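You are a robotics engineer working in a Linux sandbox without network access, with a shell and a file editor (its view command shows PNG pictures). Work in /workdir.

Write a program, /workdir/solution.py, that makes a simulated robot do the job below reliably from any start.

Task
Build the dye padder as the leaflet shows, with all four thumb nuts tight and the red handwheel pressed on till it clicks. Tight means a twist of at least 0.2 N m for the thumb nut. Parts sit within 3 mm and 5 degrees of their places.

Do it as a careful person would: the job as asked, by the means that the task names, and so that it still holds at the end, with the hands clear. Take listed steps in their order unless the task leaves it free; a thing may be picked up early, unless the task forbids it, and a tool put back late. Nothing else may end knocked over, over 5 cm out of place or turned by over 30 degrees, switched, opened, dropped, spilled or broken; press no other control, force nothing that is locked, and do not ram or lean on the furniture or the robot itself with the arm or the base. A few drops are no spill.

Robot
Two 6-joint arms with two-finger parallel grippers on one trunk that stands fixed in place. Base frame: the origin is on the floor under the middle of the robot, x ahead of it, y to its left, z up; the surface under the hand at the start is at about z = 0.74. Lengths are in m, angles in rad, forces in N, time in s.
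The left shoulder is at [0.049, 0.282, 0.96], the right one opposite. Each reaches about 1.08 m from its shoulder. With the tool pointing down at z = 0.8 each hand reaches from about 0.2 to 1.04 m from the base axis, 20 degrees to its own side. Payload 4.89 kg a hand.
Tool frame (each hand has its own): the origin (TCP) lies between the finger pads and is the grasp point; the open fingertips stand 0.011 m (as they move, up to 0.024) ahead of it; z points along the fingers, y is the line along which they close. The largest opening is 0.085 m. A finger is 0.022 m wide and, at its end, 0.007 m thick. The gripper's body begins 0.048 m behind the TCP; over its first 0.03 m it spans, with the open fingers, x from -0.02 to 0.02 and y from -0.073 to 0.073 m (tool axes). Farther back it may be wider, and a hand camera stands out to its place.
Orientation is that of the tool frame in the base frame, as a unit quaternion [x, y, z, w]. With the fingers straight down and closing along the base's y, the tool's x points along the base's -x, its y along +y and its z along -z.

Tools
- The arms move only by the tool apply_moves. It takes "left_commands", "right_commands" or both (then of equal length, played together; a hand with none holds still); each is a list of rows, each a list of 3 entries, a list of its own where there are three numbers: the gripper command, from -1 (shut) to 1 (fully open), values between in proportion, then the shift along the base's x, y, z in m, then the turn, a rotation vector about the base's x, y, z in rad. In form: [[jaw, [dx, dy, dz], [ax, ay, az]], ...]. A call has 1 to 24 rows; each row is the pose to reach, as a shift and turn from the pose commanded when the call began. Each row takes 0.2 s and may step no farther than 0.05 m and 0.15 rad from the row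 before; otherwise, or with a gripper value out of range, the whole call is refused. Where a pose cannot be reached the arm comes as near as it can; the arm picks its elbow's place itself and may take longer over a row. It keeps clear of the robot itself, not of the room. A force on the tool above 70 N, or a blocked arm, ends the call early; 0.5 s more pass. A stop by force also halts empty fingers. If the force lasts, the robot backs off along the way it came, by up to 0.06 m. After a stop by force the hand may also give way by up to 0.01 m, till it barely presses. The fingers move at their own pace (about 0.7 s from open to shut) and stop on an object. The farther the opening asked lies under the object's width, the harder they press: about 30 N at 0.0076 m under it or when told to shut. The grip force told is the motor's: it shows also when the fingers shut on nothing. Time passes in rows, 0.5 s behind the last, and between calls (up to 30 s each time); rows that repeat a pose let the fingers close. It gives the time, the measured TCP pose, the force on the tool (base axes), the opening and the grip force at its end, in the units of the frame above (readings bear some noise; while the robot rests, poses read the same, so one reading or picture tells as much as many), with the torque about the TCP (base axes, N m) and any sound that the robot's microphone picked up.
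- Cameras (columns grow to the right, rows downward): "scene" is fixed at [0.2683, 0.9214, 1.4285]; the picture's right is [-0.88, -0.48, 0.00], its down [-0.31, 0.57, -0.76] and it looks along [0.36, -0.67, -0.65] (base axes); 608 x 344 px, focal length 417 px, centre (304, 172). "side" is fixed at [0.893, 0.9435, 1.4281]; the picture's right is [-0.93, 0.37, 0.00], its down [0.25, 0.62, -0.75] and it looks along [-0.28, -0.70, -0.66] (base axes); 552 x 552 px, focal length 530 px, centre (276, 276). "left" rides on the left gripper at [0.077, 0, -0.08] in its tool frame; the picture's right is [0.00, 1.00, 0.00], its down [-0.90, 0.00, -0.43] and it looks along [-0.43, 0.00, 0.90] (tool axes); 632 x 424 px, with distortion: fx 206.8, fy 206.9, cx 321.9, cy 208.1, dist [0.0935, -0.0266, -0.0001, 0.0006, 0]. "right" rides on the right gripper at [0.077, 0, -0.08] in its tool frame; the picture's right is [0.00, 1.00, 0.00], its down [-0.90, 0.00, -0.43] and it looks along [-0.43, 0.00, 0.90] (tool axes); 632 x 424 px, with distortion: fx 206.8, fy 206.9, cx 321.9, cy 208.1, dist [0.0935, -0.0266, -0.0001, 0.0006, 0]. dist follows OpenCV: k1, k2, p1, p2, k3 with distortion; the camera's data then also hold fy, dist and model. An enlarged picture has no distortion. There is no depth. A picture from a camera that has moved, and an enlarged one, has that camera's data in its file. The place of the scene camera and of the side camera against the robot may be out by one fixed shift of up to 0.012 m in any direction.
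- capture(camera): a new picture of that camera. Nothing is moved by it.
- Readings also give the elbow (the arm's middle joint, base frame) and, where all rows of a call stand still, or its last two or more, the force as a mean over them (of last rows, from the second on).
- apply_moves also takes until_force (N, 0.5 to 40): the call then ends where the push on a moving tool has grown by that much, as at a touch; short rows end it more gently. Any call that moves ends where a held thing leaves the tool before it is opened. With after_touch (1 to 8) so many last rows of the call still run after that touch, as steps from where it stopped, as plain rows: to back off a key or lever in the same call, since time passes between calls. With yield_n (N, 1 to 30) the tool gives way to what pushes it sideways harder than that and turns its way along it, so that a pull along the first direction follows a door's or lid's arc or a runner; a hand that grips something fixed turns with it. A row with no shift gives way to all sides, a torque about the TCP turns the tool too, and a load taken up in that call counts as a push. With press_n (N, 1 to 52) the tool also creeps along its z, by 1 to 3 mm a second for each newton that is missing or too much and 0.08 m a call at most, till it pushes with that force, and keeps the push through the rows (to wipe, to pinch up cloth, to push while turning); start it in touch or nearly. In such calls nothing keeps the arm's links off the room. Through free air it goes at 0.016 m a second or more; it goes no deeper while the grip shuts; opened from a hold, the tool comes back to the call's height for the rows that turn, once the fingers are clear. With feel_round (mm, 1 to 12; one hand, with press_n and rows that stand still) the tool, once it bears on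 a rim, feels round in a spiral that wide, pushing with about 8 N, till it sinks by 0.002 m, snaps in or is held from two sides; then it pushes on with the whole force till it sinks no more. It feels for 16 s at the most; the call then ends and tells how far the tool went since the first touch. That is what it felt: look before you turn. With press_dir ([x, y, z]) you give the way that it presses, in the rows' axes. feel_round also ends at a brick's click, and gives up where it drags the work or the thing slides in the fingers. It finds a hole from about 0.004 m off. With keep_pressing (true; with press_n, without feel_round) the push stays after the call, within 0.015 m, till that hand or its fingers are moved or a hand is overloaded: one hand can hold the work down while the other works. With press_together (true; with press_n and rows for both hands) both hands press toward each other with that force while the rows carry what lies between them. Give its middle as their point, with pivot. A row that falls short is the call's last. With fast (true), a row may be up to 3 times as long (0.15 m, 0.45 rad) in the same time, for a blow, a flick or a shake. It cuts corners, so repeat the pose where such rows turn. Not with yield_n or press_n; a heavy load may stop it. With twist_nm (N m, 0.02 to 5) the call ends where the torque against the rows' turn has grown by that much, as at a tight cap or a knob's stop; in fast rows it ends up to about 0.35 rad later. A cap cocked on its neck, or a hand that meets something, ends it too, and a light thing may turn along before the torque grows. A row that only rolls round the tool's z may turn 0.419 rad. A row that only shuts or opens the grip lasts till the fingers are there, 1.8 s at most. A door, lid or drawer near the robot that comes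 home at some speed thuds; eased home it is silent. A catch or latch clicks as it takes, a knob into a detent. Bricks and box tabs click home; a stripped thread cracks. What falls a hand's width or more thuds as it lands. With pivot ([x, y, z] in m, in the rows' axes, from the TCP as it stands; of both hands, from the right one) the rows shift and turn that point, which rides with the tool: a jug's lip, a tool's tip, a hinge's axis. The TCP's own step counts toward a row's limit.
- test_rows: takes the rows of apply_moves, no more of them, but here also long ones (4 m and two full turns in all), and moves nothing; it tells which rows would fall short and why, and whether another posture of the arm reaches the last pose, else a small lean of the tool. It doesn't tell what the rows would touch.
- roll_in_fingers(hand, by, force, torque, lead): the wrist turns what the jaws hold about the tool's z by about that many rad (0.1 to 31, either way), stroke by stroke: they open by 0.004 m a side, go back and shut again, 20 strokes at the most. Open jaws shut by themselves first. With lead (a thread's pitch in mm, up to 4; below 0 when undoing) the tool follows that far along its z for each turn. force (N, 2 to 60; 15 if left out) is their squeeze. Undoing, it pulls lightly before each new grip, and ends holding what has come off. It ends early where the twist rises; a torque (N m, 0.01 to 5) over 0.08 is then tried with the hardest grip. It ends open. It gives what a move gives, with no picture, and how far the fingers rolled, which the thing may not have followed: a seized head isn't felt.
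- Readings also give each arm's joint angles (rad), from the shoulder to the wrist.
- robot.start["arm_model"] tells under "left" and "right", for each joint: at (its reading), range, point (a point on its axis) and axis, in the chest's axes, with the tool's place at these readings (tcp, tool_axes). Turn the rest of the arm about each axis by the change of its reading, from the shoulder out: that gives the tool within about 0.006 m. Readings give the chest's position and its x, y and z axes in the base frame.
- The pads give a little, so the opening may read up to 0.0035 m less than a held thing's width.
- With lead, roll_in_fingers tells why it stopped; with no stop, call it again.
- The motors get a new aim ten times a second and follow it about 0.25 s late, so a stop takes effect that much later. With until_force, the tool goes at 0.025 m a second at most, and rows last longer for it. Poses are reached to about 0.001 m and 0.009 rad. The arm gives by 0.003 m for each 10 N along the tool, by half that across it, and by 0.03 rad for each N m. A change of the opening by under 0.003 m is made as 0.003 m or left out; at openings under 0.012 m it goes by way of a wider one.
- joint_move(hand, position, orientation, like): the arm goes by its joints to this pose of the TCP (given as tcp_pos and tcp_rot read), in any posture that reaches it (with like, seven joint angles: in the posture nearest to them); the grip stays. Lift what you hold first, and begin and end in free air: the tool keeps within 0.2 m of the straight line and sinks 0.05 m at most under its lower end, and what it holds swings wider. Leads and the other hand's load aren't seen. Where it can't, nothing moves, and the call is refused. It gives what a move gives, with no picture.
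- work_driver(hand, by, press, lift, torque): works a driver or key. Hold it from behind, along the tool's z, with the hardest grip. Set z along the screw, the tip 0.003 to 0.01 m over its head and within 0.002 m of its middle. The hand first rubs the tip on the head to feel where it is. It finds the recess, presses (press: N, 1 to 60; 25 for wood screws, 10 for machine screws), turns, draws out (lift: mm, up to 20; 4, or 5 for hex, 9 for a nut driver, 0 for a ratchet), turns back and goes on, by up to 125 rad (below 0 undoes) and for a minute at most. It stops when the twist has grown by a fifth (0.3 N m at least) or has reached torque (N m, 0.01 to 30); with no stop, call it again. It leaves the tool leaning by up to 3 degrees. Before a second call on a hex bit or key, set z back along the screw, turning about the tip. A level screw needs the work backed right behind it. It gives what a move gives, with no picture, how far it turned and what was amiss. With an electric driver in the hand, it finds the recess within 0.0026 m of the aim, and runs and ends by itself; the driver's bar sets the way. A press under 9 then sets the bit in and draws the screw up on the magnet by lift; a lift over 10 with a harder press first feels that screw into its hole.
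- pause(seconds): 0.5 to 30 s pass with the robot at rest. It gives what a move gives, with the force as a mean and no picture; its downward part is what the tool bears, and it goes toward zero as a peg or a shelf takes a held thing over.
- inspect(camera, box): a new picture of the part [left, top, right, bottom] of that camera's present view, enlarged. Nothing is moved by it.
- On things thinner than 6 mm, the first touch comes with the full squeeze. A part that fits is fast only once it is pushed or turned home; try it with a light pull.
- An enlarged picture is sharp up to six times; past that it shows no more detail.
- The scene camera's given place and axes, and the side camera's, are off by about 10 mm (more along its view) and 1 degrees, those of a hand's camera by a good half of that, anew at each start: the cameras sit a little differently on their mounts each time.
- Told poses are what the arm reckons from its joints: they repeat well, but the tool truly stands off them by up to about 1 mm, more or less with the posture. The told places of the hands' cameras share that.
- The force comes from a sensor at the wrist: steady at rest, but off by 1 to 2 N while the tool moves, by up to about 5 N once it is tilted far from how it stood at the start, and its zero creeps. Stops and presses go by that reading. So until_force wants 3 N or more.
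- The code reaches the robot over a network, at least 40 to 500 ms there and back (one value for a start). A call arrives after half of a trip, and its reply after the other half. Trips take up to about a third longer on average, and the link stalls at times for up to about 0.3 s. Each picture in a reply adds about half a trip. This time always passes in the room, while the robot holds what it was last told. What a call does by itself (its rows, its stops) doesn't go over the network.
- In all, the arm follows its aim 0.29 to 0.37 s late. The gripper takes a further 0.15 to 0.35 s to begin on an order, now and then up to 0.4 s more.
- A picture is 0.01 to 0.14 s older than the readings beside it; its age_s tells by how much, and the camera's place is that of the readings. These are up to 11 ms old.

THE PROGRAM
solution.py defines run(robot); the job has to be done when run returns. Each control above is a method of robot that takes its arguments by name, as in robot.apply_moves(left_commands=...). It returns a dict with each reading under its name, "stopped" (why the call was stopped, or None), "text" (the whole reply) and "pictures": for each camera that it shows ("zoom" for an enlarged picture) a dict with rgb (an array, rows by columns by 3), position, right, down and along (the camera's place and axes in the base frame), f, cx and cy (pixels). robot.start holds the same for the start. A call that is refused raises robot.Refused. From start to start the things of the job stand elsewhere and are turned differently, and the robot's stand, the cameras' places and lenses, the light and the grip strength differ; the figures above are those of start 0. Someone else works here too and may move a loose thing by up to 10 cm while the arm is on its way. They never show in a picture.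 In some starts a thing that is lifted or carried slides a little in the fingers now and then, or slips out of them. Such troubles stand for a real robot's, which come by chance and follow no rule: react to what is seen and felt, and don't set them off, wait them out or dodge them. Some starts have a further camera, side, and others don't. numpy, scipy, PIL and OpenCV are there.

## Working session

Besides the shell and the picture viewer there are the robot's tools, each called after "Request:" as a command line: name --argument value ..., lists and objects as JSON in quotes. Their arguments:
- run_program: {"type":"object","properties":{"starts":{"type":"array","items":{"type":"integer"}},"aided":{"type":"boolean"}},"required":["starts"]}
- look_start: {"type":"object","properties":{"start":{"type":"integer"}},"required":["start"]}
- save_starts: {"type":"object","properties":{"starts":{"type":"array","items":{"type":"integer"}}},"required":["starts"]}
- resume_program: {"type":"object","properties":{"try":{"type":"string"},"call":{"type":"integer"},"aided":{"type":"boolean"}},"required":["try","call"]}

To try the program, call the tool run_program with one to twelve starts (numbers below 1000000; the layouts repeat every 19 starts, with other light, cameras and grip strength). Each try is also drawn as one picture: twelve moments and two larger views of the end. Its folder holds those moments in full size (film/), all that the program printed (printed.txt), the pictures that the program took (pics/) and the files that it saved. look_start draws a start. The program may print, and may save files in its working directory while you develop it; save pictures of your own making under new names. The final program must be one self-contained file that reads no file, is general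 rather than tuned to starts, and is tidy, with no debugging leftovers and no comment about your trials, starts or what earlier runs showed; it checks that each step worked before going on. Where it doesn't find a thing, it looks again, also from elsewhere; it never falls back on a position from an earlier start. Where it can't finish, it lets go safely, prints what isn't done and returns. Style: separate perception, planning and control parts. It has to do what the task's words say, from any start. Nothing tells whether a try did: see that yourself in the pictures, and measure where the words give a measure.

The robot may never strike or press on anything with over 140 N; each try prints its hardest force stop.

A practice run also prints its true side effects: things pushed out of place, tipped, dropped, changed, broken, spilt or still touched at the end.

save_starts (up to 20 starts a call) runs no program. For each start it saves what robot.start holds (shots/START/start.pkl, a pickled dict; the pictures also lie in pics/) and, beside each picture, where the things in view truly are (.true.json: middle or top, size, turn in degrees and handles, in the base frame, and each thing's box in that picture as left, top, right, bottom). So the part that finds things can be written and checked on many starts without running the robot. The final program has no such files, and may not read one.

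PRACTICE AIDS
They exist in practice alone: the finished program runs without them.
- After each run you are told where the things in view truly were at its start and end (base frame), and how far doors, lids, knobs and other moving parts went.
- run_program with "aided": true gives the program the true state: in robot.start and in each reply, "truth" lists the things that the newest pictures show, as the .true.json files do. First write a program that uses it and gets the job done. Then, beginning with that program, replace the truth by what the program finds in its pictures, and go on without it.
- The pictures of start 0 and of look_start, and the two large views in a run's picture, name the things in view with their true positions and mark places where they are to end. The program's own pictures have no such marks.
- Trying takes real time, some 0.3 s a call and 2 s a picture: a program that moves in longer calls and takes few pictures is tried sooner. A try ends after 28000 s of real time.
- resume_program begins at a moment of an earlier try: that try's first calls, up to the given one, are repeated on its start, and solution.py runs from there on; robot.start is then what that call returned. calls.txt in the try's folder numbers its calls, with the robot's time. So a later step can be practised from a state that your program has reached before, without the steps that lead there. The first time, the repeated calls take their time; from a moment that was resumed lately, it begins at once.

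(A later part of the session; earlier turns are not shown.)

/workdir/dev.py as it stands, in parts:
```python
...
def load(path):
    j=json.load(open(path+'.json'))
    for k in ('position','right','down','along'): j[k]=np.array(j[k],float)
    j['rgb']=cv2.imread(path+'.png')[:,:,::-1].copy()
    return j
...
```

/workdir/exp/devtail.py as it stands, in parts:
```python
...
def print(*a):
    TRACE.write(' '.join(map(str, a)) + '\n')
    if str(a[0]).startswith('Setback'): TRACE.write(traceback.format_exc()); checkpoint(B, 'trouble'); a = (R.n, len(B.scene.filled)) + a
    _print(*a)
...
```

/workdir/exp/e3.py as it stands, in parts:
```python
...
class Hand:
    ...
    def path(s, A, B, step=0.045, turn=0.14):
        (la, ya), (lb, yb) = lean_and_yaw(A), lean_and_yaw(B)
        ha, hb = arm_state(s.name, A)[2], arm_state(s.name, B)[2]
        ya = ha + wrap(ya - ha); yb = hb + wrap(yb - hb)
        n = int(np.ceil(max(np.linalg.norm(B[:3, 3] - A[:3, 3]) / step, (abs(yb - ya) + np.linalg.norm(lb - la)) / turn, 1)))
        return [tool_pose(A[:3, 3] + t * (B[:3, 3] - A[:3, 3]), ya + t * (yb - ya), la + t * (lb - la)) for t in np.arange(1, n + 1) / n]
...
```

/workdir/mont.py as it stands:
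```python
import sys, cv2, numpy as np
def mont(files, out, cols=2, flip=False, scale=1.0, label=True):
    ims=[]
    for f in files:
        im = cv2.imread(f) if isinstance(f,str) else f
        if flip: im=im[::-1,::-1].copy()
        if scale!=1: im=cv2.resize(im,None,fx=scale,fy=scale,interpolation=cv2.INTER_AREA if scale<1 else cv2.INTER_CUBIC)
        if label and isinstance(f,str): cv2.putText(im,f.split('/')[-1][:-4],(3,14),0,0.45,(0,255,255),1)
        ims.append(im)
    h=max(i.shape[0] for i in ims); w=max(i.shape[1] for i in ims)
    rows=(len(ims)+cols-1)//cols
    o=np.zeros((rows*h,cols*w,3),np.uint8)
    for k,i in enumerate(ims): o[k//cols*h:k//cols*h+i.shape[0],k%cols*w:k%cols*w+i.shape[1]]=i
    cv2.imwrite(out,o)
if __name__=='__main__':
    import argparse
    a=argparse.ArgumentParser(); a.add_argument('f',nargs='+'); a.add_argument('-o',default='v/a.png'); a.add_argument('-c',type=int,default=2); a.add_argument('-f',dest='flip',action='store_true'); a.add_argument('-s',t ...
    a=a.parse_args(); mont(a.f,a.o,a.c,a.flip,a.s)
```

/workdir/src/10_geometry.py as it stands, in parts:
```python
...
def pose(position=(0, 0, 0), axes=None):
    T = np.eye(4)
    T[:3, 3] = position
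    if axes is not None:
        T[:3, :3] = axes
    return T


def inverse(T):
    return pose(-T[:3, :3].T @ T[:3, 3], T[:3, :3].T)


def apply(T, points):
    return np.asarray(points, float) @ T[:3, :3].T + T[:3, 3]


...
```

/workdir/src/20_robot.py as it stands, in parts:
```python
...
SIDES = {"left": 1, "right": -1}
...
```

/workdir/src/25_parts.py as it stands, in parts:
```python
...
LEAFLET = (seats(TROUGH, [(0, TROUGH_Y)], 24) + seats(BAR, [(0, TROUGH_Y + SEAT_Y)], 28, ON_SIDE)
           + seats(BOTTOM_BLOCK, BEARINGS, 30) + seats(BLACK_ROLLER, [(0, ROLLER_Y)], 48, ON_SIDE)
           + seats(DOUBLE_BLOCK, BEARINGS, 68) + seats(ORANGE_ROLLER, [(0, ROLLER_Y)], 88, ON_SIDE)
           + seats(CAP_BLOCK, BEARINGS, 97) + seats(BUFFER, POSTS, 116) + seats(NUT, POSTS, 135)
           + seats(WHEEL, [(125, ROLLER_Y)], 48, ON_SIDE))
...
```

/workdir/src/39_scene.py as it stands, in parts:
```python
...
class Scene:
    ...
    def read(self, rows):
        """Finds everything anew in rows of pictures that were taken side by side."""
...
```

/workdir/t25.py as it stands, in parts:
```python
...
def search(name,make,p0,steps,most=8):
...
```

```bash
cd /workdir && for r in 022_start190 022_start191; do echo == $r; grep -n -B4 -A4 "roll_in" runs/$r/trace.txt | cut -c1-330 | head -60; done
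```

```text
== 022_start190
724-SLIDE True
725-583 apply_moves left 21 ['twist_nm'] t=1177.2 real 15.5 F[-6.2, 3.5, 1.9] M[0.16, 0.14, 0.03] w0.0254 g38.9 p[0.3349, 0.1797, 0.9002]  
726-584 apply_moves left 1 [] t=1179.2 real 4.2 F[-0.3, -0.1, 0.4] M[-0.04, -0.03, 0.01] w0.0331 g0.0 p[0.3349, 0.1798, 0.9003]  
727-585 apply_moves left 2 [] t=1181.5 real 1.7 F[-0.9, 0.5, -0.4] M[-0.11, -0.1, -0.02] w0.0331 g0.1 p[0.3373, 0.1783, 0.8996]  
728:586 roll_in_fingers left 0 ['hand', 'by', 'torque', 'lead'] t=1246.6 real 163.7 F[-0.1, 0.1, -0.6] M[-0.06, 0.0, 0.0] w0.0382 g0.0 p[0.3345, 0.1792, 0.8973] {'fingers rolled': 15.708, 'strokes': 6} 
729:587 roll_in_fingers left 0 ['hand', 'by', 'torque', 'lead'] t=1311.3 real 196.9 F[0.0, 0.3, 0.3] M[-0.09, 0.02, 0.0] w0.0382 g0.1 p[0.3342, 0.1792, 0.8953] {'fingers rolled': 15.708, 'strokes': 6} 
730:588 roll_in_fingers left 0 ['hand', 'by', 'torque', 'lead'] t=1347.4 real 86.6 F[-0.5, 0.2, -0.5] M[-0.07, -0.05, 0.0] w0.0382 g0.1 p[0.3338, 0.1792, 0.8952] {'stopped': 'the twist at the wrist rose to the torque asked for', 'fingers rolled': 3.944, 'strokes': 4} 
731-589 apply_moves left 1 [] t=1348.9 real 1.8 F[-0.3, 0.4, -0.7] M[-0.09, -0.03, 0.0] w0.0464 g0.0 p[0.3338, 0.1792, 0.8952]  
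732-590 apply_moves left 3 [] t=1350.5 real 1.5 F[-0.1, 0.4, -0.8] M[-0.09, 0.01, -0.01] w0.0464 g0.1 p[0.3336, 0.1795, 0.9169]  
733-591 apply_moves left 1 [] t=1352.3 real 1.7 F[0.2, 0.6, -0.8] M[-0.13, 0.05, 0.0] w0.085 g0.1 p[0.3336, 0.1794, 0.9168]  
734-592 apply_moves left 6 [] t=1354.5 real 2.0 F[-0.6, 0.2, -0.2] M[-0.08, -0.07, -0.01] w0.085 g0.0 p[0.4169, 0.2202, 0.9379]  
--
767-SLIDE True
768-617 apply_moves left 20 ['twist_nm'] t=1399.9 real 20.7 F[-4.8, 1.8, 1.2] M[-0.22, 0.16, 0.03] w0.0257 g38.2 p[0.3324, 0.2354, 0.9008]  
769-618 apply_moves left 1 [] t=1402.1 real 4.7 F[-0.2, 0.5, 0.2] M[-0.11, 0.0, 0.01] w0.0343 g0.0 p[0.3324, 0.2354, 0.9008]  
770-619 apply_moves left 2 [] t=1403.5 real 1.5 F[-0.3, 0.1, -0.4] M[-0.05, -0.03, 0.0] w0.0343 g0.2 p[0.335, 0.236, 0.9007]  
771:620 roll_in_fingers left 0 ['hand', 'by', 'torque', 'lead'] t=1468.6 real 228.5 F[-0.3, 0.1, 0.2] M[-0.04, -0.01, 0.0] w0.0382 g0.1 p[0.3327, 0.2354, 0.8979] {'fingers rolled': 15.708, 'strokes': 6} 
772:621 roll_in_fingers left 0 ['hand', 'by', 'torque', 'lead'] t=1534.8 real 214.8 F[-0.3, 1.1, -0.1] M[-0.19, 0.0, 0.01] w0.0382 g0.0 p[0.3329, 0.2355, 0.8959] {'fingers rolled': 15.708, 'strokes': 6} 
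773:622 roll_in_fingers left 0 ['hand', 'by', 'torque', 'lead'] t=1571.2 real 91.9 F[0.8, 0.9, 0.8] M[-0.15, 0.14, 0.02] w0.0382 g0.0 p[0.3331, 0.2357, 0.8955] {'stopped': 'the twist at the wrist rose to the torque asked for', 'fingers rolled': 3.944, 'strokes': 4} 
774-623 apply_moves left 1 [] t=1572.8 real 2.2 F[0.6, 1.1, 0.8] M[-0.18, 0.13, 0.01] w0.0464 g0.1 p[0.3331, 0.2357, 0.8955]  
775-624 apply_moves left 3 [] t=1574.5 real 2.0 F[-0.8, -0.3, -0.8] M[0.01, -0.08, 0.0] w0.0464 g0.0 p[0.3329, 0.2355, 0.917]  
776-625 apply_moves left 1 [] t=1576.3 real 2.0 F[-0.5, -0.6, -0.9] M[0.05, -0.03, 0.0] w0.085 g0.1 p[0.3329, 0.2355, 0.917]  
777-626 apply_moves left 6 [] t=1578.6 real 2.6 F[0.5, -0.8, 0.1] M[0.08, 0.1, 0.0] w0.085 g0.0 p[0.4069, 0.2897, 0.9374]  
--
811-SLIDE True
812-652 apply_moves left 19 ['twist_nm'] t=1625.2 real 24.2 F[0.0, 0.2, -2.9] M[-0.15, 0.07, 0.05] w0.0254 g39.0 p[0.5053, 0.1846, 0.8996]  
813-653 apply_moves left 1 [] t=1627.3 real 5.3 F[-0.3, 1.0, 1.0] M[-0.17, -0.01, 0.02] w0.0331 g0.1 p[0.5054, 0.1848, 0.9005]  
814-654 apply_moves left 2 [] t=1628.7 real 1.5 F[-0.6, 0.4, 0.0] M[-0.08, -0.05, 0.01] w0.0331 g0.1 p[0.5057, 0.1837, 0.9005]  
815:655 roll_in_fingers left 0 ['hand', 'by', 'torque', 'lead'] t=1693.0 real 192.9 F[-0.2, 0.4, 0.4] M[-0.09, 0.03, 0.0] w0.0382 g0.1 p[0.5048, 0.1844, 0.8983] {'fingers rolled': 15.708, 'strokes': 6} 
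816:656 roll_in_fingers left 0 ['hand', 'by', 'torque', 'lead'] t=1757.4 real 249.0 F[-0.6, 0.7, 0.7] M[-0.13, -0.04, 0.0] w0.0382 g0.0 p[0.5049, 0.1841, 0.898] {'fingers rolled': 15.708, 'strokes': 6} 
817:657 roll_in_fingers left 0 ['hand', 'by', 'torque', 'lead'] t=1794.1 real 144.2 F[-0.9, 1.3, 0.6] M[-0.21, -0.08, -0.01] w0.0382 g0.0 p[0.5047, 0.1842, 0.8976] {'stopped': 'the twist at the wrist rose to the torque asked for', 'fingers rolled': 3.944, 'strokes': 4} 
818-658 apply_moves left 1 [] t=1795.7 real 3.7 F[-0.9, 1.4, 0.1] M[-0.23, -0.08, 0.0] w0.0464 g0.0 p[0.5047, 0.1842, 0.8976]  
819-659 apply_moves left 3 [] t=1797.3 real 2.6 F[0.6, 0.4, -0.5] M[-0.09, 0.14, 0.0] w0.0464 g0.1 p[0.5046, 0.1845, 0.9182]  
820-660 apply_moves left 1 [] t=1799.1 real 3.3 F[0.7, 0.8, -0.8] M[-0.14, 0.17, 0.0] w0.085 g0.0 p[0.5047, 0.1845, 0.9182]  
821-661 apply_moves left 4 [] t=1801.0 real 4.1 F[-0.6, 0.6, -0.2] M[-0.12, -0.04, 0.0] w0.085 g0.0 p[0.5796, 0.2347, 0.9379]  
--
854-SLIDE True
855-686 apply_moves left 20 ['twist_nm'] t=1844.9 real 27.0 F[0.1, 0.6, 0.4] M[-0.09, 0.1, 0.05] w0.0254 g38.9 p[0.5027, 0.2404, 0.9012]  
856-687 apply_moves left 1 [] t=1846.6 real 5.7 F[-0.1, 1.0, 0.7] M[-0.16, 0.04, 0.02] w0.0331 g0.1 p[0.5027, 0.2404, 0.9012]  
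857-688 apply_moves left 2 [] t=1848.0 real 2.5 F[0.0, 0.5, 0.8] M[-0.1, 0.05, 0.02] w0.0331 g0.1 p[0.5027, 0.2404, 0.9012]  
858:689 roll_in_fingers left 0 ['hand', 'by', 'torque', 'lead'] t=1913.1 real 218.2 F[0.2, 1.1, 0.4] M[-0.19, 0.09, 0.01] w0.0382 g0.0 p[0.5027, 0.24, 0.8994] {'fingers rolled': 15.708, 'strokes': 6} 
859:690 roll_in_fingers left 0 ['hand', 'by', 'torque', 'lead'] t=1977.6 real 231.0 F[-1.0, 0.4, 0.0] M[-0.09, -0.07, 0.01] w0.0382 g0.0 p[0.5031, 0.2408, 0.897] {'fingers rolled': 15.708, 'strokes': 6} 
860:691 roll_in_fingers left 0 ['hand', 'by', 'torque', 'lead'] t=2014.1 real 114.6 F[0.4, 0.5, 0.3] M[-0.09, 0.13, 0.01] w0.0382 g0.0 p[0.5027, 0.2406, 0.8968] {'stopped': 'the twist at the wrist rose to the torque asked for', 'fingers rolled': 3.944, 'strokes': 4} 
861-692 apply_moves left 1 [] t=2015.7 real 3.0 F[0.5, 0.3, 0.2] M[-0.06, 0.15, 0.01] w0.0464 g0.1 p[0.5027, 0.2406, 0.8968]  
862-693 apply_moves left 3 [] t=2017.3 real 2.6 F[0.0, 0.6, -0.4] M[-0.1, 0.06, 0.0] w0.0464 g0.0 p[0.503, 0.2404, 0.917]  
863-694 apply_moves left 1 [] t=2019.2 real 2.6 F[0.0, 0.7, 0.0] M[-0.11, 0.06, 0.0] w0.085 g0.1 p[0.503, 0.2404, 0.917]  
864-695 apply_moves left 5 [] t=2021.3 real 3.0 F[-0.4, 0.4, 0.0] M[-0.09, 0.01, 0.0] w0.085 g0.0 p[0.5716, 0.3001, 0.9383]  
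== 022_start191
867-SLIDE True
868-691 apply_moves right 20 ['twist_nm'] t=1371.5 real 28.4 F[-4.1, -0.2, 2.4] M[-0.15, -0.16, 0.03] w0.0252 g26.3 p[0.3222, 0.2034, 0.9014]  
869-692 apply_moves right 1 [] t=1373.2 real 8.6 F[-0.8, 1.5, 1.9] M[-0.22, -0.13, 0.01] w0.0336 g0.1 p[0.3234, 0.2039, 0.9016]  
870-693 apply_moves right 2 [] t=1374.6 real 2.2 F[-0.4, 1.1, 1.9] M[-0.18, -0.07, 0.01] w0.0332 g0.0 p[0.3219, 0.2034, 0.9016]  
871:694 roll_in_fingers right 0 ['hand', 'by', 'torque', 'lead'] t=1438.5 real 180.6 F[-0.2, 0.6, 2.6] M[-0.1, -0.04, 0.01] w0.0384 g0.2 p[0.3222, 0.2032, 0.8981] {'fingers rolled': 15.708, 'strokes': 6} 
872:695 roll_in_fingers right 0 ['hand', 'by', 'torque', 'lead'] t=1502.1 real 141.9 F[-1.2, 1.3, 2.9] M[-0.18, -0.19, 0.01] w0.0384 g0.1 p[0.3221, 0.2029, 0.8947] {'fingers rolled': 15.708, 'strokes': 6} 
873:696 roll_in_fingers right 0 ['hand', 'by', 'torque', 'lead'] t=1549.3 real 174.4 F[-0.8, 0.8, 3.0] M[-0.14, -0.13, -0.01] w0.0388 g0.1 p[0.3218, 0.2036, 0.8941] {'stopped': 'the twist at the wrist rose to the torque asked for', 'fingers rolled': 4.451, 'strokes': 5} 
874-697 apply_moves right 1 [] t=1550.7 real 4.1 F[-0.4, 1.0, 3.2] M[-0.18, -0.08, 0.0] w0.0468 g0.0 p[0.3218, 0.2036, 0.8941]  
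875-698 apply_moves right 3 [] t=1552.3 real 2.5 F[-0.2, 0.9, 2.3] M[-0.15, -0.06, 0.01] w0.0468 g0.1 p[0.3215, 0.2034, 0.9151]  
876-699 apply_moves right 21 [] t=1557.6 real 8.1 F[-0.3, 1.7, 2.7] M[-0.27, -0.06, 0.01] w0.0468 g0.0 p[0.3201, -0.6203, 1.0806]  
877-700 apply_moves left 10 [] t=1560.6 real 4.8 F[0.7, -0.5, -1.2] M[0.05, 0.11, -0.02] w0.0848 g0.1 p[0.4, 0.2482, 0.9385]  
--
914-SLIDE True
915-728 apply_moves left 19 ['twist_nm'] t=1616.3 real 26.2 F[-5.5, -1.2, 0.3] M[0.11, 0.4, 0.02] w0.0252 g27.0 p[0.3196, 0.2592, 0.9033]  
916-729 apply_moves left 1 [] t=1618.3 real 6.9 F[1.1, -0.9, -0.8] M[0.11, 0.17, -0.01] w0.0336 g0.1 p[0.3196, 0.2592, 0.9033]  
917-730 apply_moves left 2 [] t=1619.8 real 1.9 F[0.8, -1.2, -0.7] M[0.15, 0.12, 0.0] w0.0336 g0.0 p[0.3216, 0.2607, 0.9034]  
918:731 roll_in_fingers left 0 ['hand', 'by', 'torque', 'lead'] t=1682.5 real 159.6 F[0.9, -0.8, -0.8] M[0.1, 0.14, -0.01] w0.0384 g0.0 p[0.3192, 0.259, 0.9016] {'fingers rolled': 15.708, 'strokes': 6} 
919:732 roll_in_fingers left 0 ['hand', 'by', 'torque', 'lead'] t=1745.7 real 140.5 F[0.7, -0.9, -0.8] M[0.1, 0.1, -0.01] w0.0384 g0.0 p[0.3195, 0.2588, 0.8999] {'fingers rolled': 15.708, 'strokes': 6} 
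920:733 roll_in_fingers left 0 ['hand', 'by', 'torque', 'lead'] t=1781.2 real 105.3 F[0.6, -0.9, -0.5] M[0.11, 0.1, -0.02] w0.0384 g0.2 p[0.3199, 0.2592, 0.8994] {'stopped': 'the twist at the wrist rose to the torque asked for', 'fingers rolled': 3.979, 'strokes': 4} 
921-734 apply_moves left 1 [] t=1782.9 real 3.1 F[0.5, -0.9, -0.5] M[0.11, 0.09, -0.02] w0.0463 g0.2 p[0.3199, 0.2592, 0.8994]  
922-735 apply_moves left 3 [] t=1784.5 real 4.3 F[0.6, -0.6, -1.1] M[0.06, 0.08, -0.04] w0.0463 g0.0 p[0.3198, 0.2592, 0.9202]  
923-736 apply_moves left 1 [] t=1786.3 real 2.4 F[0.7, -1.0, -1.1] M[0.11, 0.09, -0.05] w0.0853 g0.1 p[0.3198, 0.2592, 0.9202]  
924-737 apply_moves left 5 [] t=1788.3 real 2.4 F[0.6, -0.7, -0.7] M[0.05, 0.08, -0.03] w0.0853 g0.1 p[0.3902, 0.3181, 0.9385]  
--
958-SLIDE True
959-763 apply_moves left 20 ['twist_nm'] t=1834.1 real 28.7 F[-0.9, -4.6, -0.2] M[0.06, 0.13, -0.01] w0.026 g26.4 p[0.492, 0.2108, 0.9007]  
960-764 apply_moves left 1 [] t=1836.2 real 6.2 F[1.0, -1.4, -0.8] M[0.15, 0.14, -0.04] w0.034 g0.1 p[0.4919, 0.2108, 0.9007]  
961-765 apply_moves left 2 [] t=1837.6 real 1.9 F[0.6, -0.8, -0.7] M[0.06, 0.09, -0.04] w0.034 g0.0 p[0.4927, 0.2106, 0.9017]  
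962:766 roll_in_fingers left 0 ['hand', 'by', 'torque', 'lead'] t=1901.2 real 217.4 F[1.0, -0.9, -0.7] M[0.08, 0.15, -0.02] w0.0388 g0.0 p[0.4922, 0.2106, 0.8989] {'fingers rolled': 15.708, 'strokes': 6} 
963:767 roll_in_fingers left 0 ['hand', 'by', 'torque', 'lead'] t=1964.7 real 211.5 F[0.8, -0.5, -1.1] M[0.04, 0.1, -0.04] w0.0388 g0.1 p[0.4916, 0.21, 0.8959] {'fingers rolled': 15.708, 'strokes': 6} 
964:768 roll_in_fingers left 0 ['hand', 'by', 'torque', 'lead'] t=2000.0 real 126.2 F[0.7, -0.9, -1.0] M[0.06, 0.11, -0.02] w0.0396 g0.1 p[0.4916, 0.2103, 0.8953] {'stopped': 'the twist at the wrist rose to the torque asked for', 'fingers rolled': 3.979, 'strokes': 4} 
965-769 apply_moves left 1 [] t=2001.7 real 2.6 F[0.5, -0.7, -1.0] M[0.04, 0.07, -0.02] w0.0476 g0.1 p[0.4916, 0.2103, 0.8953]  
966-770 apply_moves left 3 [] t=2003.3 real 4.2 F[1.2, -0.5, -0.9] M[-0.01, 0.18, -0.04] w0.0476 g0.0 p[0.4915, 0.2105, 0.9157]  
967-771 apply_moves left 1 [] t=2005.0 real 3.1 F[1.4, -0.4, -1.2] M[-0.02, 0.21, -0.04] w0.0853 g0.2 p[0.4916, 0.2105, 0.9157]  
968-772 apply_moves left 4 [] t=2006.9 real 3.0 F[0.9, -0.6, -1.0] M[0.03, 0.13, -0.01] w0.0853 g0.1 p[0.564, 0.265, 0.9389]  
--
1005-SLIDE True
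1006-800 apply_moves left 20 ['twist_nm'] t=2054.8 real 30.1 F[-2.5, -1.4, -2.5] M[0.03, 0.03, 0.01] w0.0252 g26.7 p[0.49, 0.2665, 0.9043]  
1007-801 apply_moves left 1 [] t=2057.1 real 6.5 F[0.7, -1.3, -0.9] M[0.12, 0.11, -0.02] w0.0332 g0.1 p[0.4908, 0.2665, 0.9046]  
1008-802 apply_moves left 2 [] t=2058.4 real 2.5 F[0.7, -0.2, -0.8] M[-0.02, 0.1, -0.01] w0.0332 g0.1 p[0.4906, 0.2664, 0.9046]  
1009:803 roll_in_fingers left 0 ['hand', 'by', 'torque', 'lead'] t=2121.5 real 194.9 F[1.1, -0.4, -0.6] M[0.01, 0.16, -0.02] w0.0384 g0.1 p[0.4892, 0.266, 0.9024] {'fingers rolled': 15.708, 'strokes': 6} 
1010:804 roll_in_fingers left 0 ['hand', 'by', 'torque', 'lead'] t=2184.4 real 190.4 F[0.4, -0.5, -1.1] M[0.0, 0.06, -0.03] w0.0384 g0.1 p[0.4899, 0.2661, 0.9003] {'fingers rolled': 15.708, 'strokes': 6} 
1011:805 roll_in_fingers left 0 ['hand', 'by', 'torque', 'lead'] t=2229.5 real 144.7 F[0.8, -0.6, -1.1] M[0.03, 0.11, -0.02] w0.0384 g0.1 p[0.4897, 0.2664, 0.8999] {'stopped': 'the twist at the wrist rose to the torque asked for', 'fingers rolled': 3.979, 'strokes': 5} 
1012-806 apply_moves left 1 [] t=2231.1 real 2.5 F[0.7, -0.9, -1.3] M[0.07, 0.1, -0.03] w0.0463 g0.1 p[0.4897, 0.2664, 0.8999]  
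1013-807 apply_moves left 3 [] t=2232.7 real 2.5 F[1.0, -1.0, -1.7] M[0.08, 0.15, -0.04] w0.0463 g0.1 p[0.4894, 0.2661, 0.9206]  
1014-808 apply_moves left 1 [] t=2234.6 real 2.6 F[1.1, -0.6, -1.9] M[0.04, 0.17, -0.03] w0.0853 g0.1 p[0.4894, 0.2661, 0.9206]  
1015-809 apply_moves left 13 [] t=2238.2 real 6.4 F[0.1, -1.1, -1.2] M[0.09, -0.02, -0.02] w0.0853 g0.1 p[0.5545, 0.329, 0.9387]  
```

```bash
cd /workdir && cat lib.py | head -60; cat t56.py
```

```text
import glob, time, pickle, json, sys
from mont import mont
import numpy as np, cv2
def _load(g, upto='99'):
    for f in sorted(glob.glob('/workdir/src/[0-9]*.py')):
        if f.split('/')[-1][:2] <= upto: exec(compile(open(f).read(), f, 'exec'), g)
_load(globals())
np.set_printoptions(precision=2, suppress=True, linewidth=200)
def loadlog(d):
    L = pickle.load(open(d + '/log.pkl', 'rb'))
    for p in L: p['rgb'] = cv2.imdecode(p['rgb'], 1)
    return L
def truth(s):
    return json.load(open(f'/workdir/shots/{s % 19}/pics/000_scene.true.json'))['things']
def pictures(run, s, tag=None, cal=None):
    L = loadlog(f'/workdir/runs/{run}_start{s}'); cal = cal or pickle.load(open(f'/workdir/cal{run}.pkl', 'rb')); out = []
    white = {h: np.median([np.median(p['rgb'].reshape(-1, 3), 0) for p in L if p['tag'] == 'cal' and p['hand'] == h], 0) for h in ('left', 'right')}
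    for p in L:
        if tag is None or p['tag'] == tag:
            M = cal[s, p['hand']]
            if M.shape != (4, 4): M = CAMERA_MOUNT @ pose(M[:3], rot(M[3:6]))
            q = Picture(p, M, white[p['hand']], p['width']); q.tag = p['tag']; q.hand = p['hand']; out.append(q)
    return out
def overlay(p, things, screens=(), k=2, crop=True, gamma=0.8, pad=12):
    im = cv2.resize(np.clip(255 * (p.rgb[:, :, ::-1] / 255.) ** gamma, 0, 255).astype(np.uint8), None, fx=k, fy=k, interpolation=cv2.INTER_CUBIC); U = []
    for t in things:
        X, _, b, _ = visible_outline(p, t, screens); u = (p.project(X) + .5) * k - .5; U.append(u)
        for (x, y), bb in zip(u, b): cv2.circle(im, (int(x * 8), int(y * 8)), 8, (255, 0, 255) if bb else (255, 255, 0), -1, cv2.LINE_AA, 3)
    U = np.concatenate(U) if U else []
    if crop and len(U):
        lo = np.maximum(U.min(0) - pad * k, 0).astype(int); hi = (U.max(0) + pad * k).astype(int); im = im[lo[1]:hi[1], lo[0]:hi[0]]
    return im.copy()
def tile(ims, out, W=1600, H=None):
    if H: ims = [cv2.resize(i, None, fx=H / i.shape[0], fy=H / i.shape[0], interpolation=cv2.INTER_AREA if H < i.shape[0] else cv2.INTER_CUBIC) for i in ims]
    rows = [[]]
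    for i in ims:
        i = i[:, :W]
        if sum(j.shape[1] + 2 for j in rows[-1]) + i.shape[1] > W: rows.append([])
        rows[-1].append(i)
    rows = [r for r in rows if r]
    o = np.zeros((sum(max(i.shape[0] for i in r) + 2 for r in rows), max(sum(i.shape[1] + 2 for i in r) for r in rows), 3), np.uint8); y = 0
    for r in rows:
        x = 0
        for i in r: o[y:y + i.shape[0], x:x + i.shape[1]] = i; x += i.shape[1] + 2
        y += max(i.shape[0] for i in r) + 2
    cv2.imwrite(out, o)
def label(im, text):
    cv2.putText(im, text, (2, 11), 0, .42, (0, 0, 0), 3); cv2.putText(im, text, (2, 11), 0, .42, (0, 255, 255), 1); return im
KINDS={k.name:k for k in PARTS+[BASE,TRAY,PEG_TRAY,SADDLE_TRAY]}
def save_scene(sc,f):
    enc=lambda t:(t.kind.name,t.pose,t.score)
    pickle.dump(dict(table=sc.table,ground=sc.ground.astype(np.float32),base=enc(sc.base),trays=[enc(t) for t in sc.trays],loose=[enc(t) for t in sc.loose],n=len(sc.filled)),open(f,'wb'))
def load_scene(f):
    d=pickle.load(open(f,'rb')); sc=Scene()
    def dec(e): t=Thing(KINDS[e[0]],e[1]); t.score=e[2]; return t
    sc.table=d['table']; sc.ground=d['ground']; sc.high_ground=highest_around(sc.ground,.05); sc.base=dec(d['base']); sc.trays=[dec(e) for e in d['trays']]; sc.loose=[dec(e) for e in d['loose']]; sc.filled=LEAFLET[:d['n']]
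    return sc
def dec(e):
    if not e: return None
    t=Thing(KINDS[e[0]],e[1]); t.score=e[2]; return t
from lib import *
for run in sorted(glob.glob('runs/02[245]_start*')):
    P=runpics(run[5:],lambda d: d['held'] and d['held'][0]=='thumb nut' and 'slide' in d['tags']); out=[]
    for p in P:
        sc=p.scene; seat=sc.empty_seats()[0]; g=sc.seated(seat).position
        f=refit_held(p.carried,p,sc.things(),np.outer(range(-4,13,4),MM*EZ))
        out.append('%d:%.1f/%.1f(%.1f)'%(p.call,(p.carried.position-g)[2]*1000,(f.position-g)[2]*1000,np.linalg.norm((f.position-g)[:2])*1000))
    print(run[5:],' '.join(out))
```

```bash
cd /workdir && cat > t57.py <<'E'
from lib import *
import re, os
for run in sorted(glob.glob('runs/02[245]_start*')):
    L=open(run+'/trace.txt').read().split('\n'); out=[]
    cks=sorted(int(os.path.basename(f)[2:-4]) for f in glob.glob(run+'/ck*.pkl'))
    for i,l in enumerate(L):
        if 'rose to the torque' in l:
            n=int(l.split()[0]); p=np.array(eval(re.search(r' p(\[.*?\])',l).group(1)))
            j=i
            while 'roll_in' in L[j]: j-=1
            p0=np.array(eval(re.search(r' p(\[.*?\])',L[j]).group(1)))
            before=max(c for c in cks if c<n); after=min([c for c in cks if c>n] or [before])
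            d=pickle.load(open(f'{run}/ck{after}.pkl','rb')); d0=pickle.load(open(f'{run}/ck{before}.pkl','rb'))
            b=d['hands'][SIDES[l.split()[2]]]['bias']
            seat=LEAFLET[d0['n']]
            g=(d['base'][1]@seat.pose)[:3,3]; g0=(d0['base'][1]@seat.pose)[:3,3]
            out.append('%d seat %.1f/%.1f start %.1f'%(n,np.linalg.norm((g0-p-b)[:2])*1000,np.linalg.norm((g-p-b)[:2])*1000,np.linalg.norm((p0-p)[:2])*1000))
    print(run[5:],' | '.join(out))
E
python t57.py
```

```text
022_start190 588 seat 1.4/1.0 start 3.6 | 622 seat 0.5/0.5 start 1.9 | 657 seat 0.2/1.2 start 1.1 | 691 seat 0.8/0.8 start 0.2
022_start191 696 seat 3.0/0.7 start 0.2 | 733 seat 0.1/0.8 start 2.3 | 768 seat 0.9/0.3 start 1.1 | 805 seat 1.3/1.1 start 0.9
022_start192 628 seat 0.7/0.8 start 0.8 | 663 seat 1.4/0.7 start 0.1 | 698 seat 2.1/1.2 start 1.8 | 733 seat 1.1/0.9 start 1.6
022_start193 891 seat 0.6/1.1 start 1.3 | 925 seat 1.4/0.6 start 1.5 | 1074 seat 1.5/1.1 start 0.9 | 1112 seat 0.2/0.8 start 2.5
022_start194 752 seat 1.2/2.0 start 1.3 | 787 seat 1.8/1.6 start 0.8 | 892 seat 2.7/1.1 start 0.8
022_start197 
022_start200 
022_start201 857 seat 0.6/1.0 start 1.1 | 891 seat 0.9/0.5 start 1.0 | 1021 seat 1.0/1.3 start 0.4
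022_start203 610 seat 4.4/0.7 start 2.1 | 647 seat 0.3/0.8 start 1.1 | 682 seat 1.0/0.6 start 0.4 | 717 seat 0.7/0.4 start 0.7
022_start205 688 seat 1.9/0.4 start 0.4 | 725 seat 1.1/0.5 start 1.3
022_start206 571 seat 1.0/1.3 start 1.3 | 692 seat 1.5/1.4 start 1.8 | 727 seat 1.4/1.8 start 2.3 | 764 seat 1.8/2.5 start 2.2
022_start207 712 seat 1.3/0.8 start 1.6 | 749 seat 1.4/1.7 start 0.4 | 786 seat 7.3/1.3 start 1.8
024_start200 756 seat 0.8/1.1 start 1.4
025_start194 
```

```bash
cd /workdir && grep -h -o "'stopped': '[^']*'" runs/02*/trace.txt | sed 's/[0-9.]\+/N/g' | sort | uniq -c | sort -rn; cat > t58.py <<'E'
from lib import *
import re, os
for run in sorted(glob.glob('runs/02[12345]_start*')):
    L=open(run+'/trace.txt').read().split('\n'); out=[]
    cks=sorted(int(os.path.basename(f)[2:-4]) for f in glob.glob(run+'/ck*.pkl'))
    for i,l in enumerate(L):
        if l.startswith('Setback') and 'slipped' in l:
            j=i-1
            while not re.match(r'\d+ apply',L[j]): j-=1
            k=j-1
            while not re.match(r'\d+ apply',L[k]): k-=1
            n=int(L[j].split()[0]); p=np.array(eval(re.search(r' p(\[.*?\])',L[j]).group(1))); p0=np.array(eval(re.search(r' p(\[.*?\])',L[k]).group(1)))
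            c=[c for c in cks if c<=n]
            if not c: continue
            d0=pickle.load(open(f'{run}/ck{max(c)}.pkl','rb')); B=inverse(d0['base'][1])
            tb=[x.split(' in ')[-1] for x in L[i:i+40] if x.startswith('  File')]
            print(run[5:],n,l[9:30],'rows',L[j].split()[3],'from',np.round(apply(B,p0)*1000),'at',np.round(apply(B,p)*1000),'seat',np.round(LEAFLET[d0['n']].pose[:3,3]*1000),[t for t in tb if t not in('g','build','work','mount','play','follow','move')][:5])
E
python t58.py
```

```text
     60 'stopped': 'stopped in row N (left hand): it sank and bears again, or is held from two sides; the commanded pose is now the measured one'
     45 'stopped': 'stopped in row N (right hand): it sank and bears again, or is held from two sides; the commanded pose is now the measured one'
     41 'stopped': 'the twist at the wrist rose to the torque asked for'
     22 'stopped': 'stopped in row N (left hand): the held thing left the tool; the commanded pose is now the measured one'
     17 'stopped': 'stopped in row N (right hand): the held thing left the tool; the commanded pose is now the measured one'
      3 'stopped': 'the jaws are shut, and hold nothing'
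      1 'stopped': 'the grip shut on nothing'
021_start106 587 the spring buffer sli rows 2 from [-67. -25. 123.] at [-64. -27. 120.] seat [-85. -10. 116.] ['insert', 'slide', 'feel_round']
021_start106 698 the spring buffer sli rows 2 from [-83.  -6. 132.] at [-83.  -7. 131.] seat [-85. -10. 116.] ['insert', 'slide', 'feel_round']
021_start106 791 the spring buffer sli rows 6 from [-254.   96.   38.] at [-254.   96.   55.] seat [-85. -10. 116.] ['fetch', 'pick']
021_start112 465 the spring buffer sli rows 6 from [134. 229.  41.] at [134. 229.  53.] seat [-85.  46. 116.] ['fetch', 'pick']
021_start113 349 the bottom block slip rows 2 from [86. 13. 78.] at [85. 19. 72.] seat [85. 18. 30.] ['insert', 'slide', 'feel_round']
021_start99 666 the bottom block slip rows 24 from [-86.  31.  82.] at [-86.  24. 202.] seat [-85.  18.  30.] ['empty_hands', 'set_down', 'travel']
022_start192 776 the handwheel slipped rows 2 from [-38. 268.  89.] at [-38. 267.  89.] seat [125.  18.  48.] ['bring', '<genexpr>', 'fetch', 'pick']
022_start192 871 the handwheel slipped rows 24 from [104.  66. 195.] at [-22. 213. 114.] seat [125.  18.  48.] ['empty_hands', 'set_down', 'travel']
022_start193 303 the double block slip rows 6 from [ -25. -284.   59.] at [ -26. -283.   99.] seat [-85.  18.  68.] ['bring', '<genexpr>', 'fetch', 'pick']
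022_start193 772 the thumb nut slipped rows 14 from [ -33. -300.   77.] at [ -69. -102.  185.] seat [-85. -10. 135.] ['bring', 'insert', 'align', 'travel']
022_start193 967 the thumb nut slipped rows 6 from [222.  84.  29.] at [222.  84.  65.] seat [ 85. -10. 135.] ['bring', '<genexpr>', 'fetch', 'pick']
022_start194 624 the thumb nut slipped rows 24 from [208. 346.  73.] at [243.  19.  71.] seat [-85. -10. 135.] ['bring', '<genexpr>', 'fetch', 'set_down', 'travel']
022_start201 635 the thumb nut slipped rows 6 from [-79. 201.  29.] at [-79. 201.  69.] seat [-85. -10. 135.] ['bring', '<genexpr>', 'fetch', 'pick']
022_start201 729 the thumb nut slipped rows 24 from [-400.  201.   71.] at [-378.  206.  101.] seat [-85. -10. 135.] ['bring', '<genexpr>', 'fetch', 'set_down', 'travel']
022_start201 913 the thumb nut slipped rows 4 from [-71. 166.  67.] at [-81. 193.  67.] seat [ 85. -10. 135.] ['bring', '<genexpr>', 'fetch', 'set_down', 'travel']
022_start205 758 the thumb nut slipped rows 20 from [ 86. -10. 163.] at [ 67.  15. 193.] seat [ 85. -10. 135.] ['empty_hands', 'set_down', 'travel']
022_start207 585 the thumb nut slipped rows 6 from [ 93. 175.  32.] at [ 93. 175.  73.] seat [-85. -10. 135.] ['bring', '<genexpr>', 'fetch', 'pick']
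```

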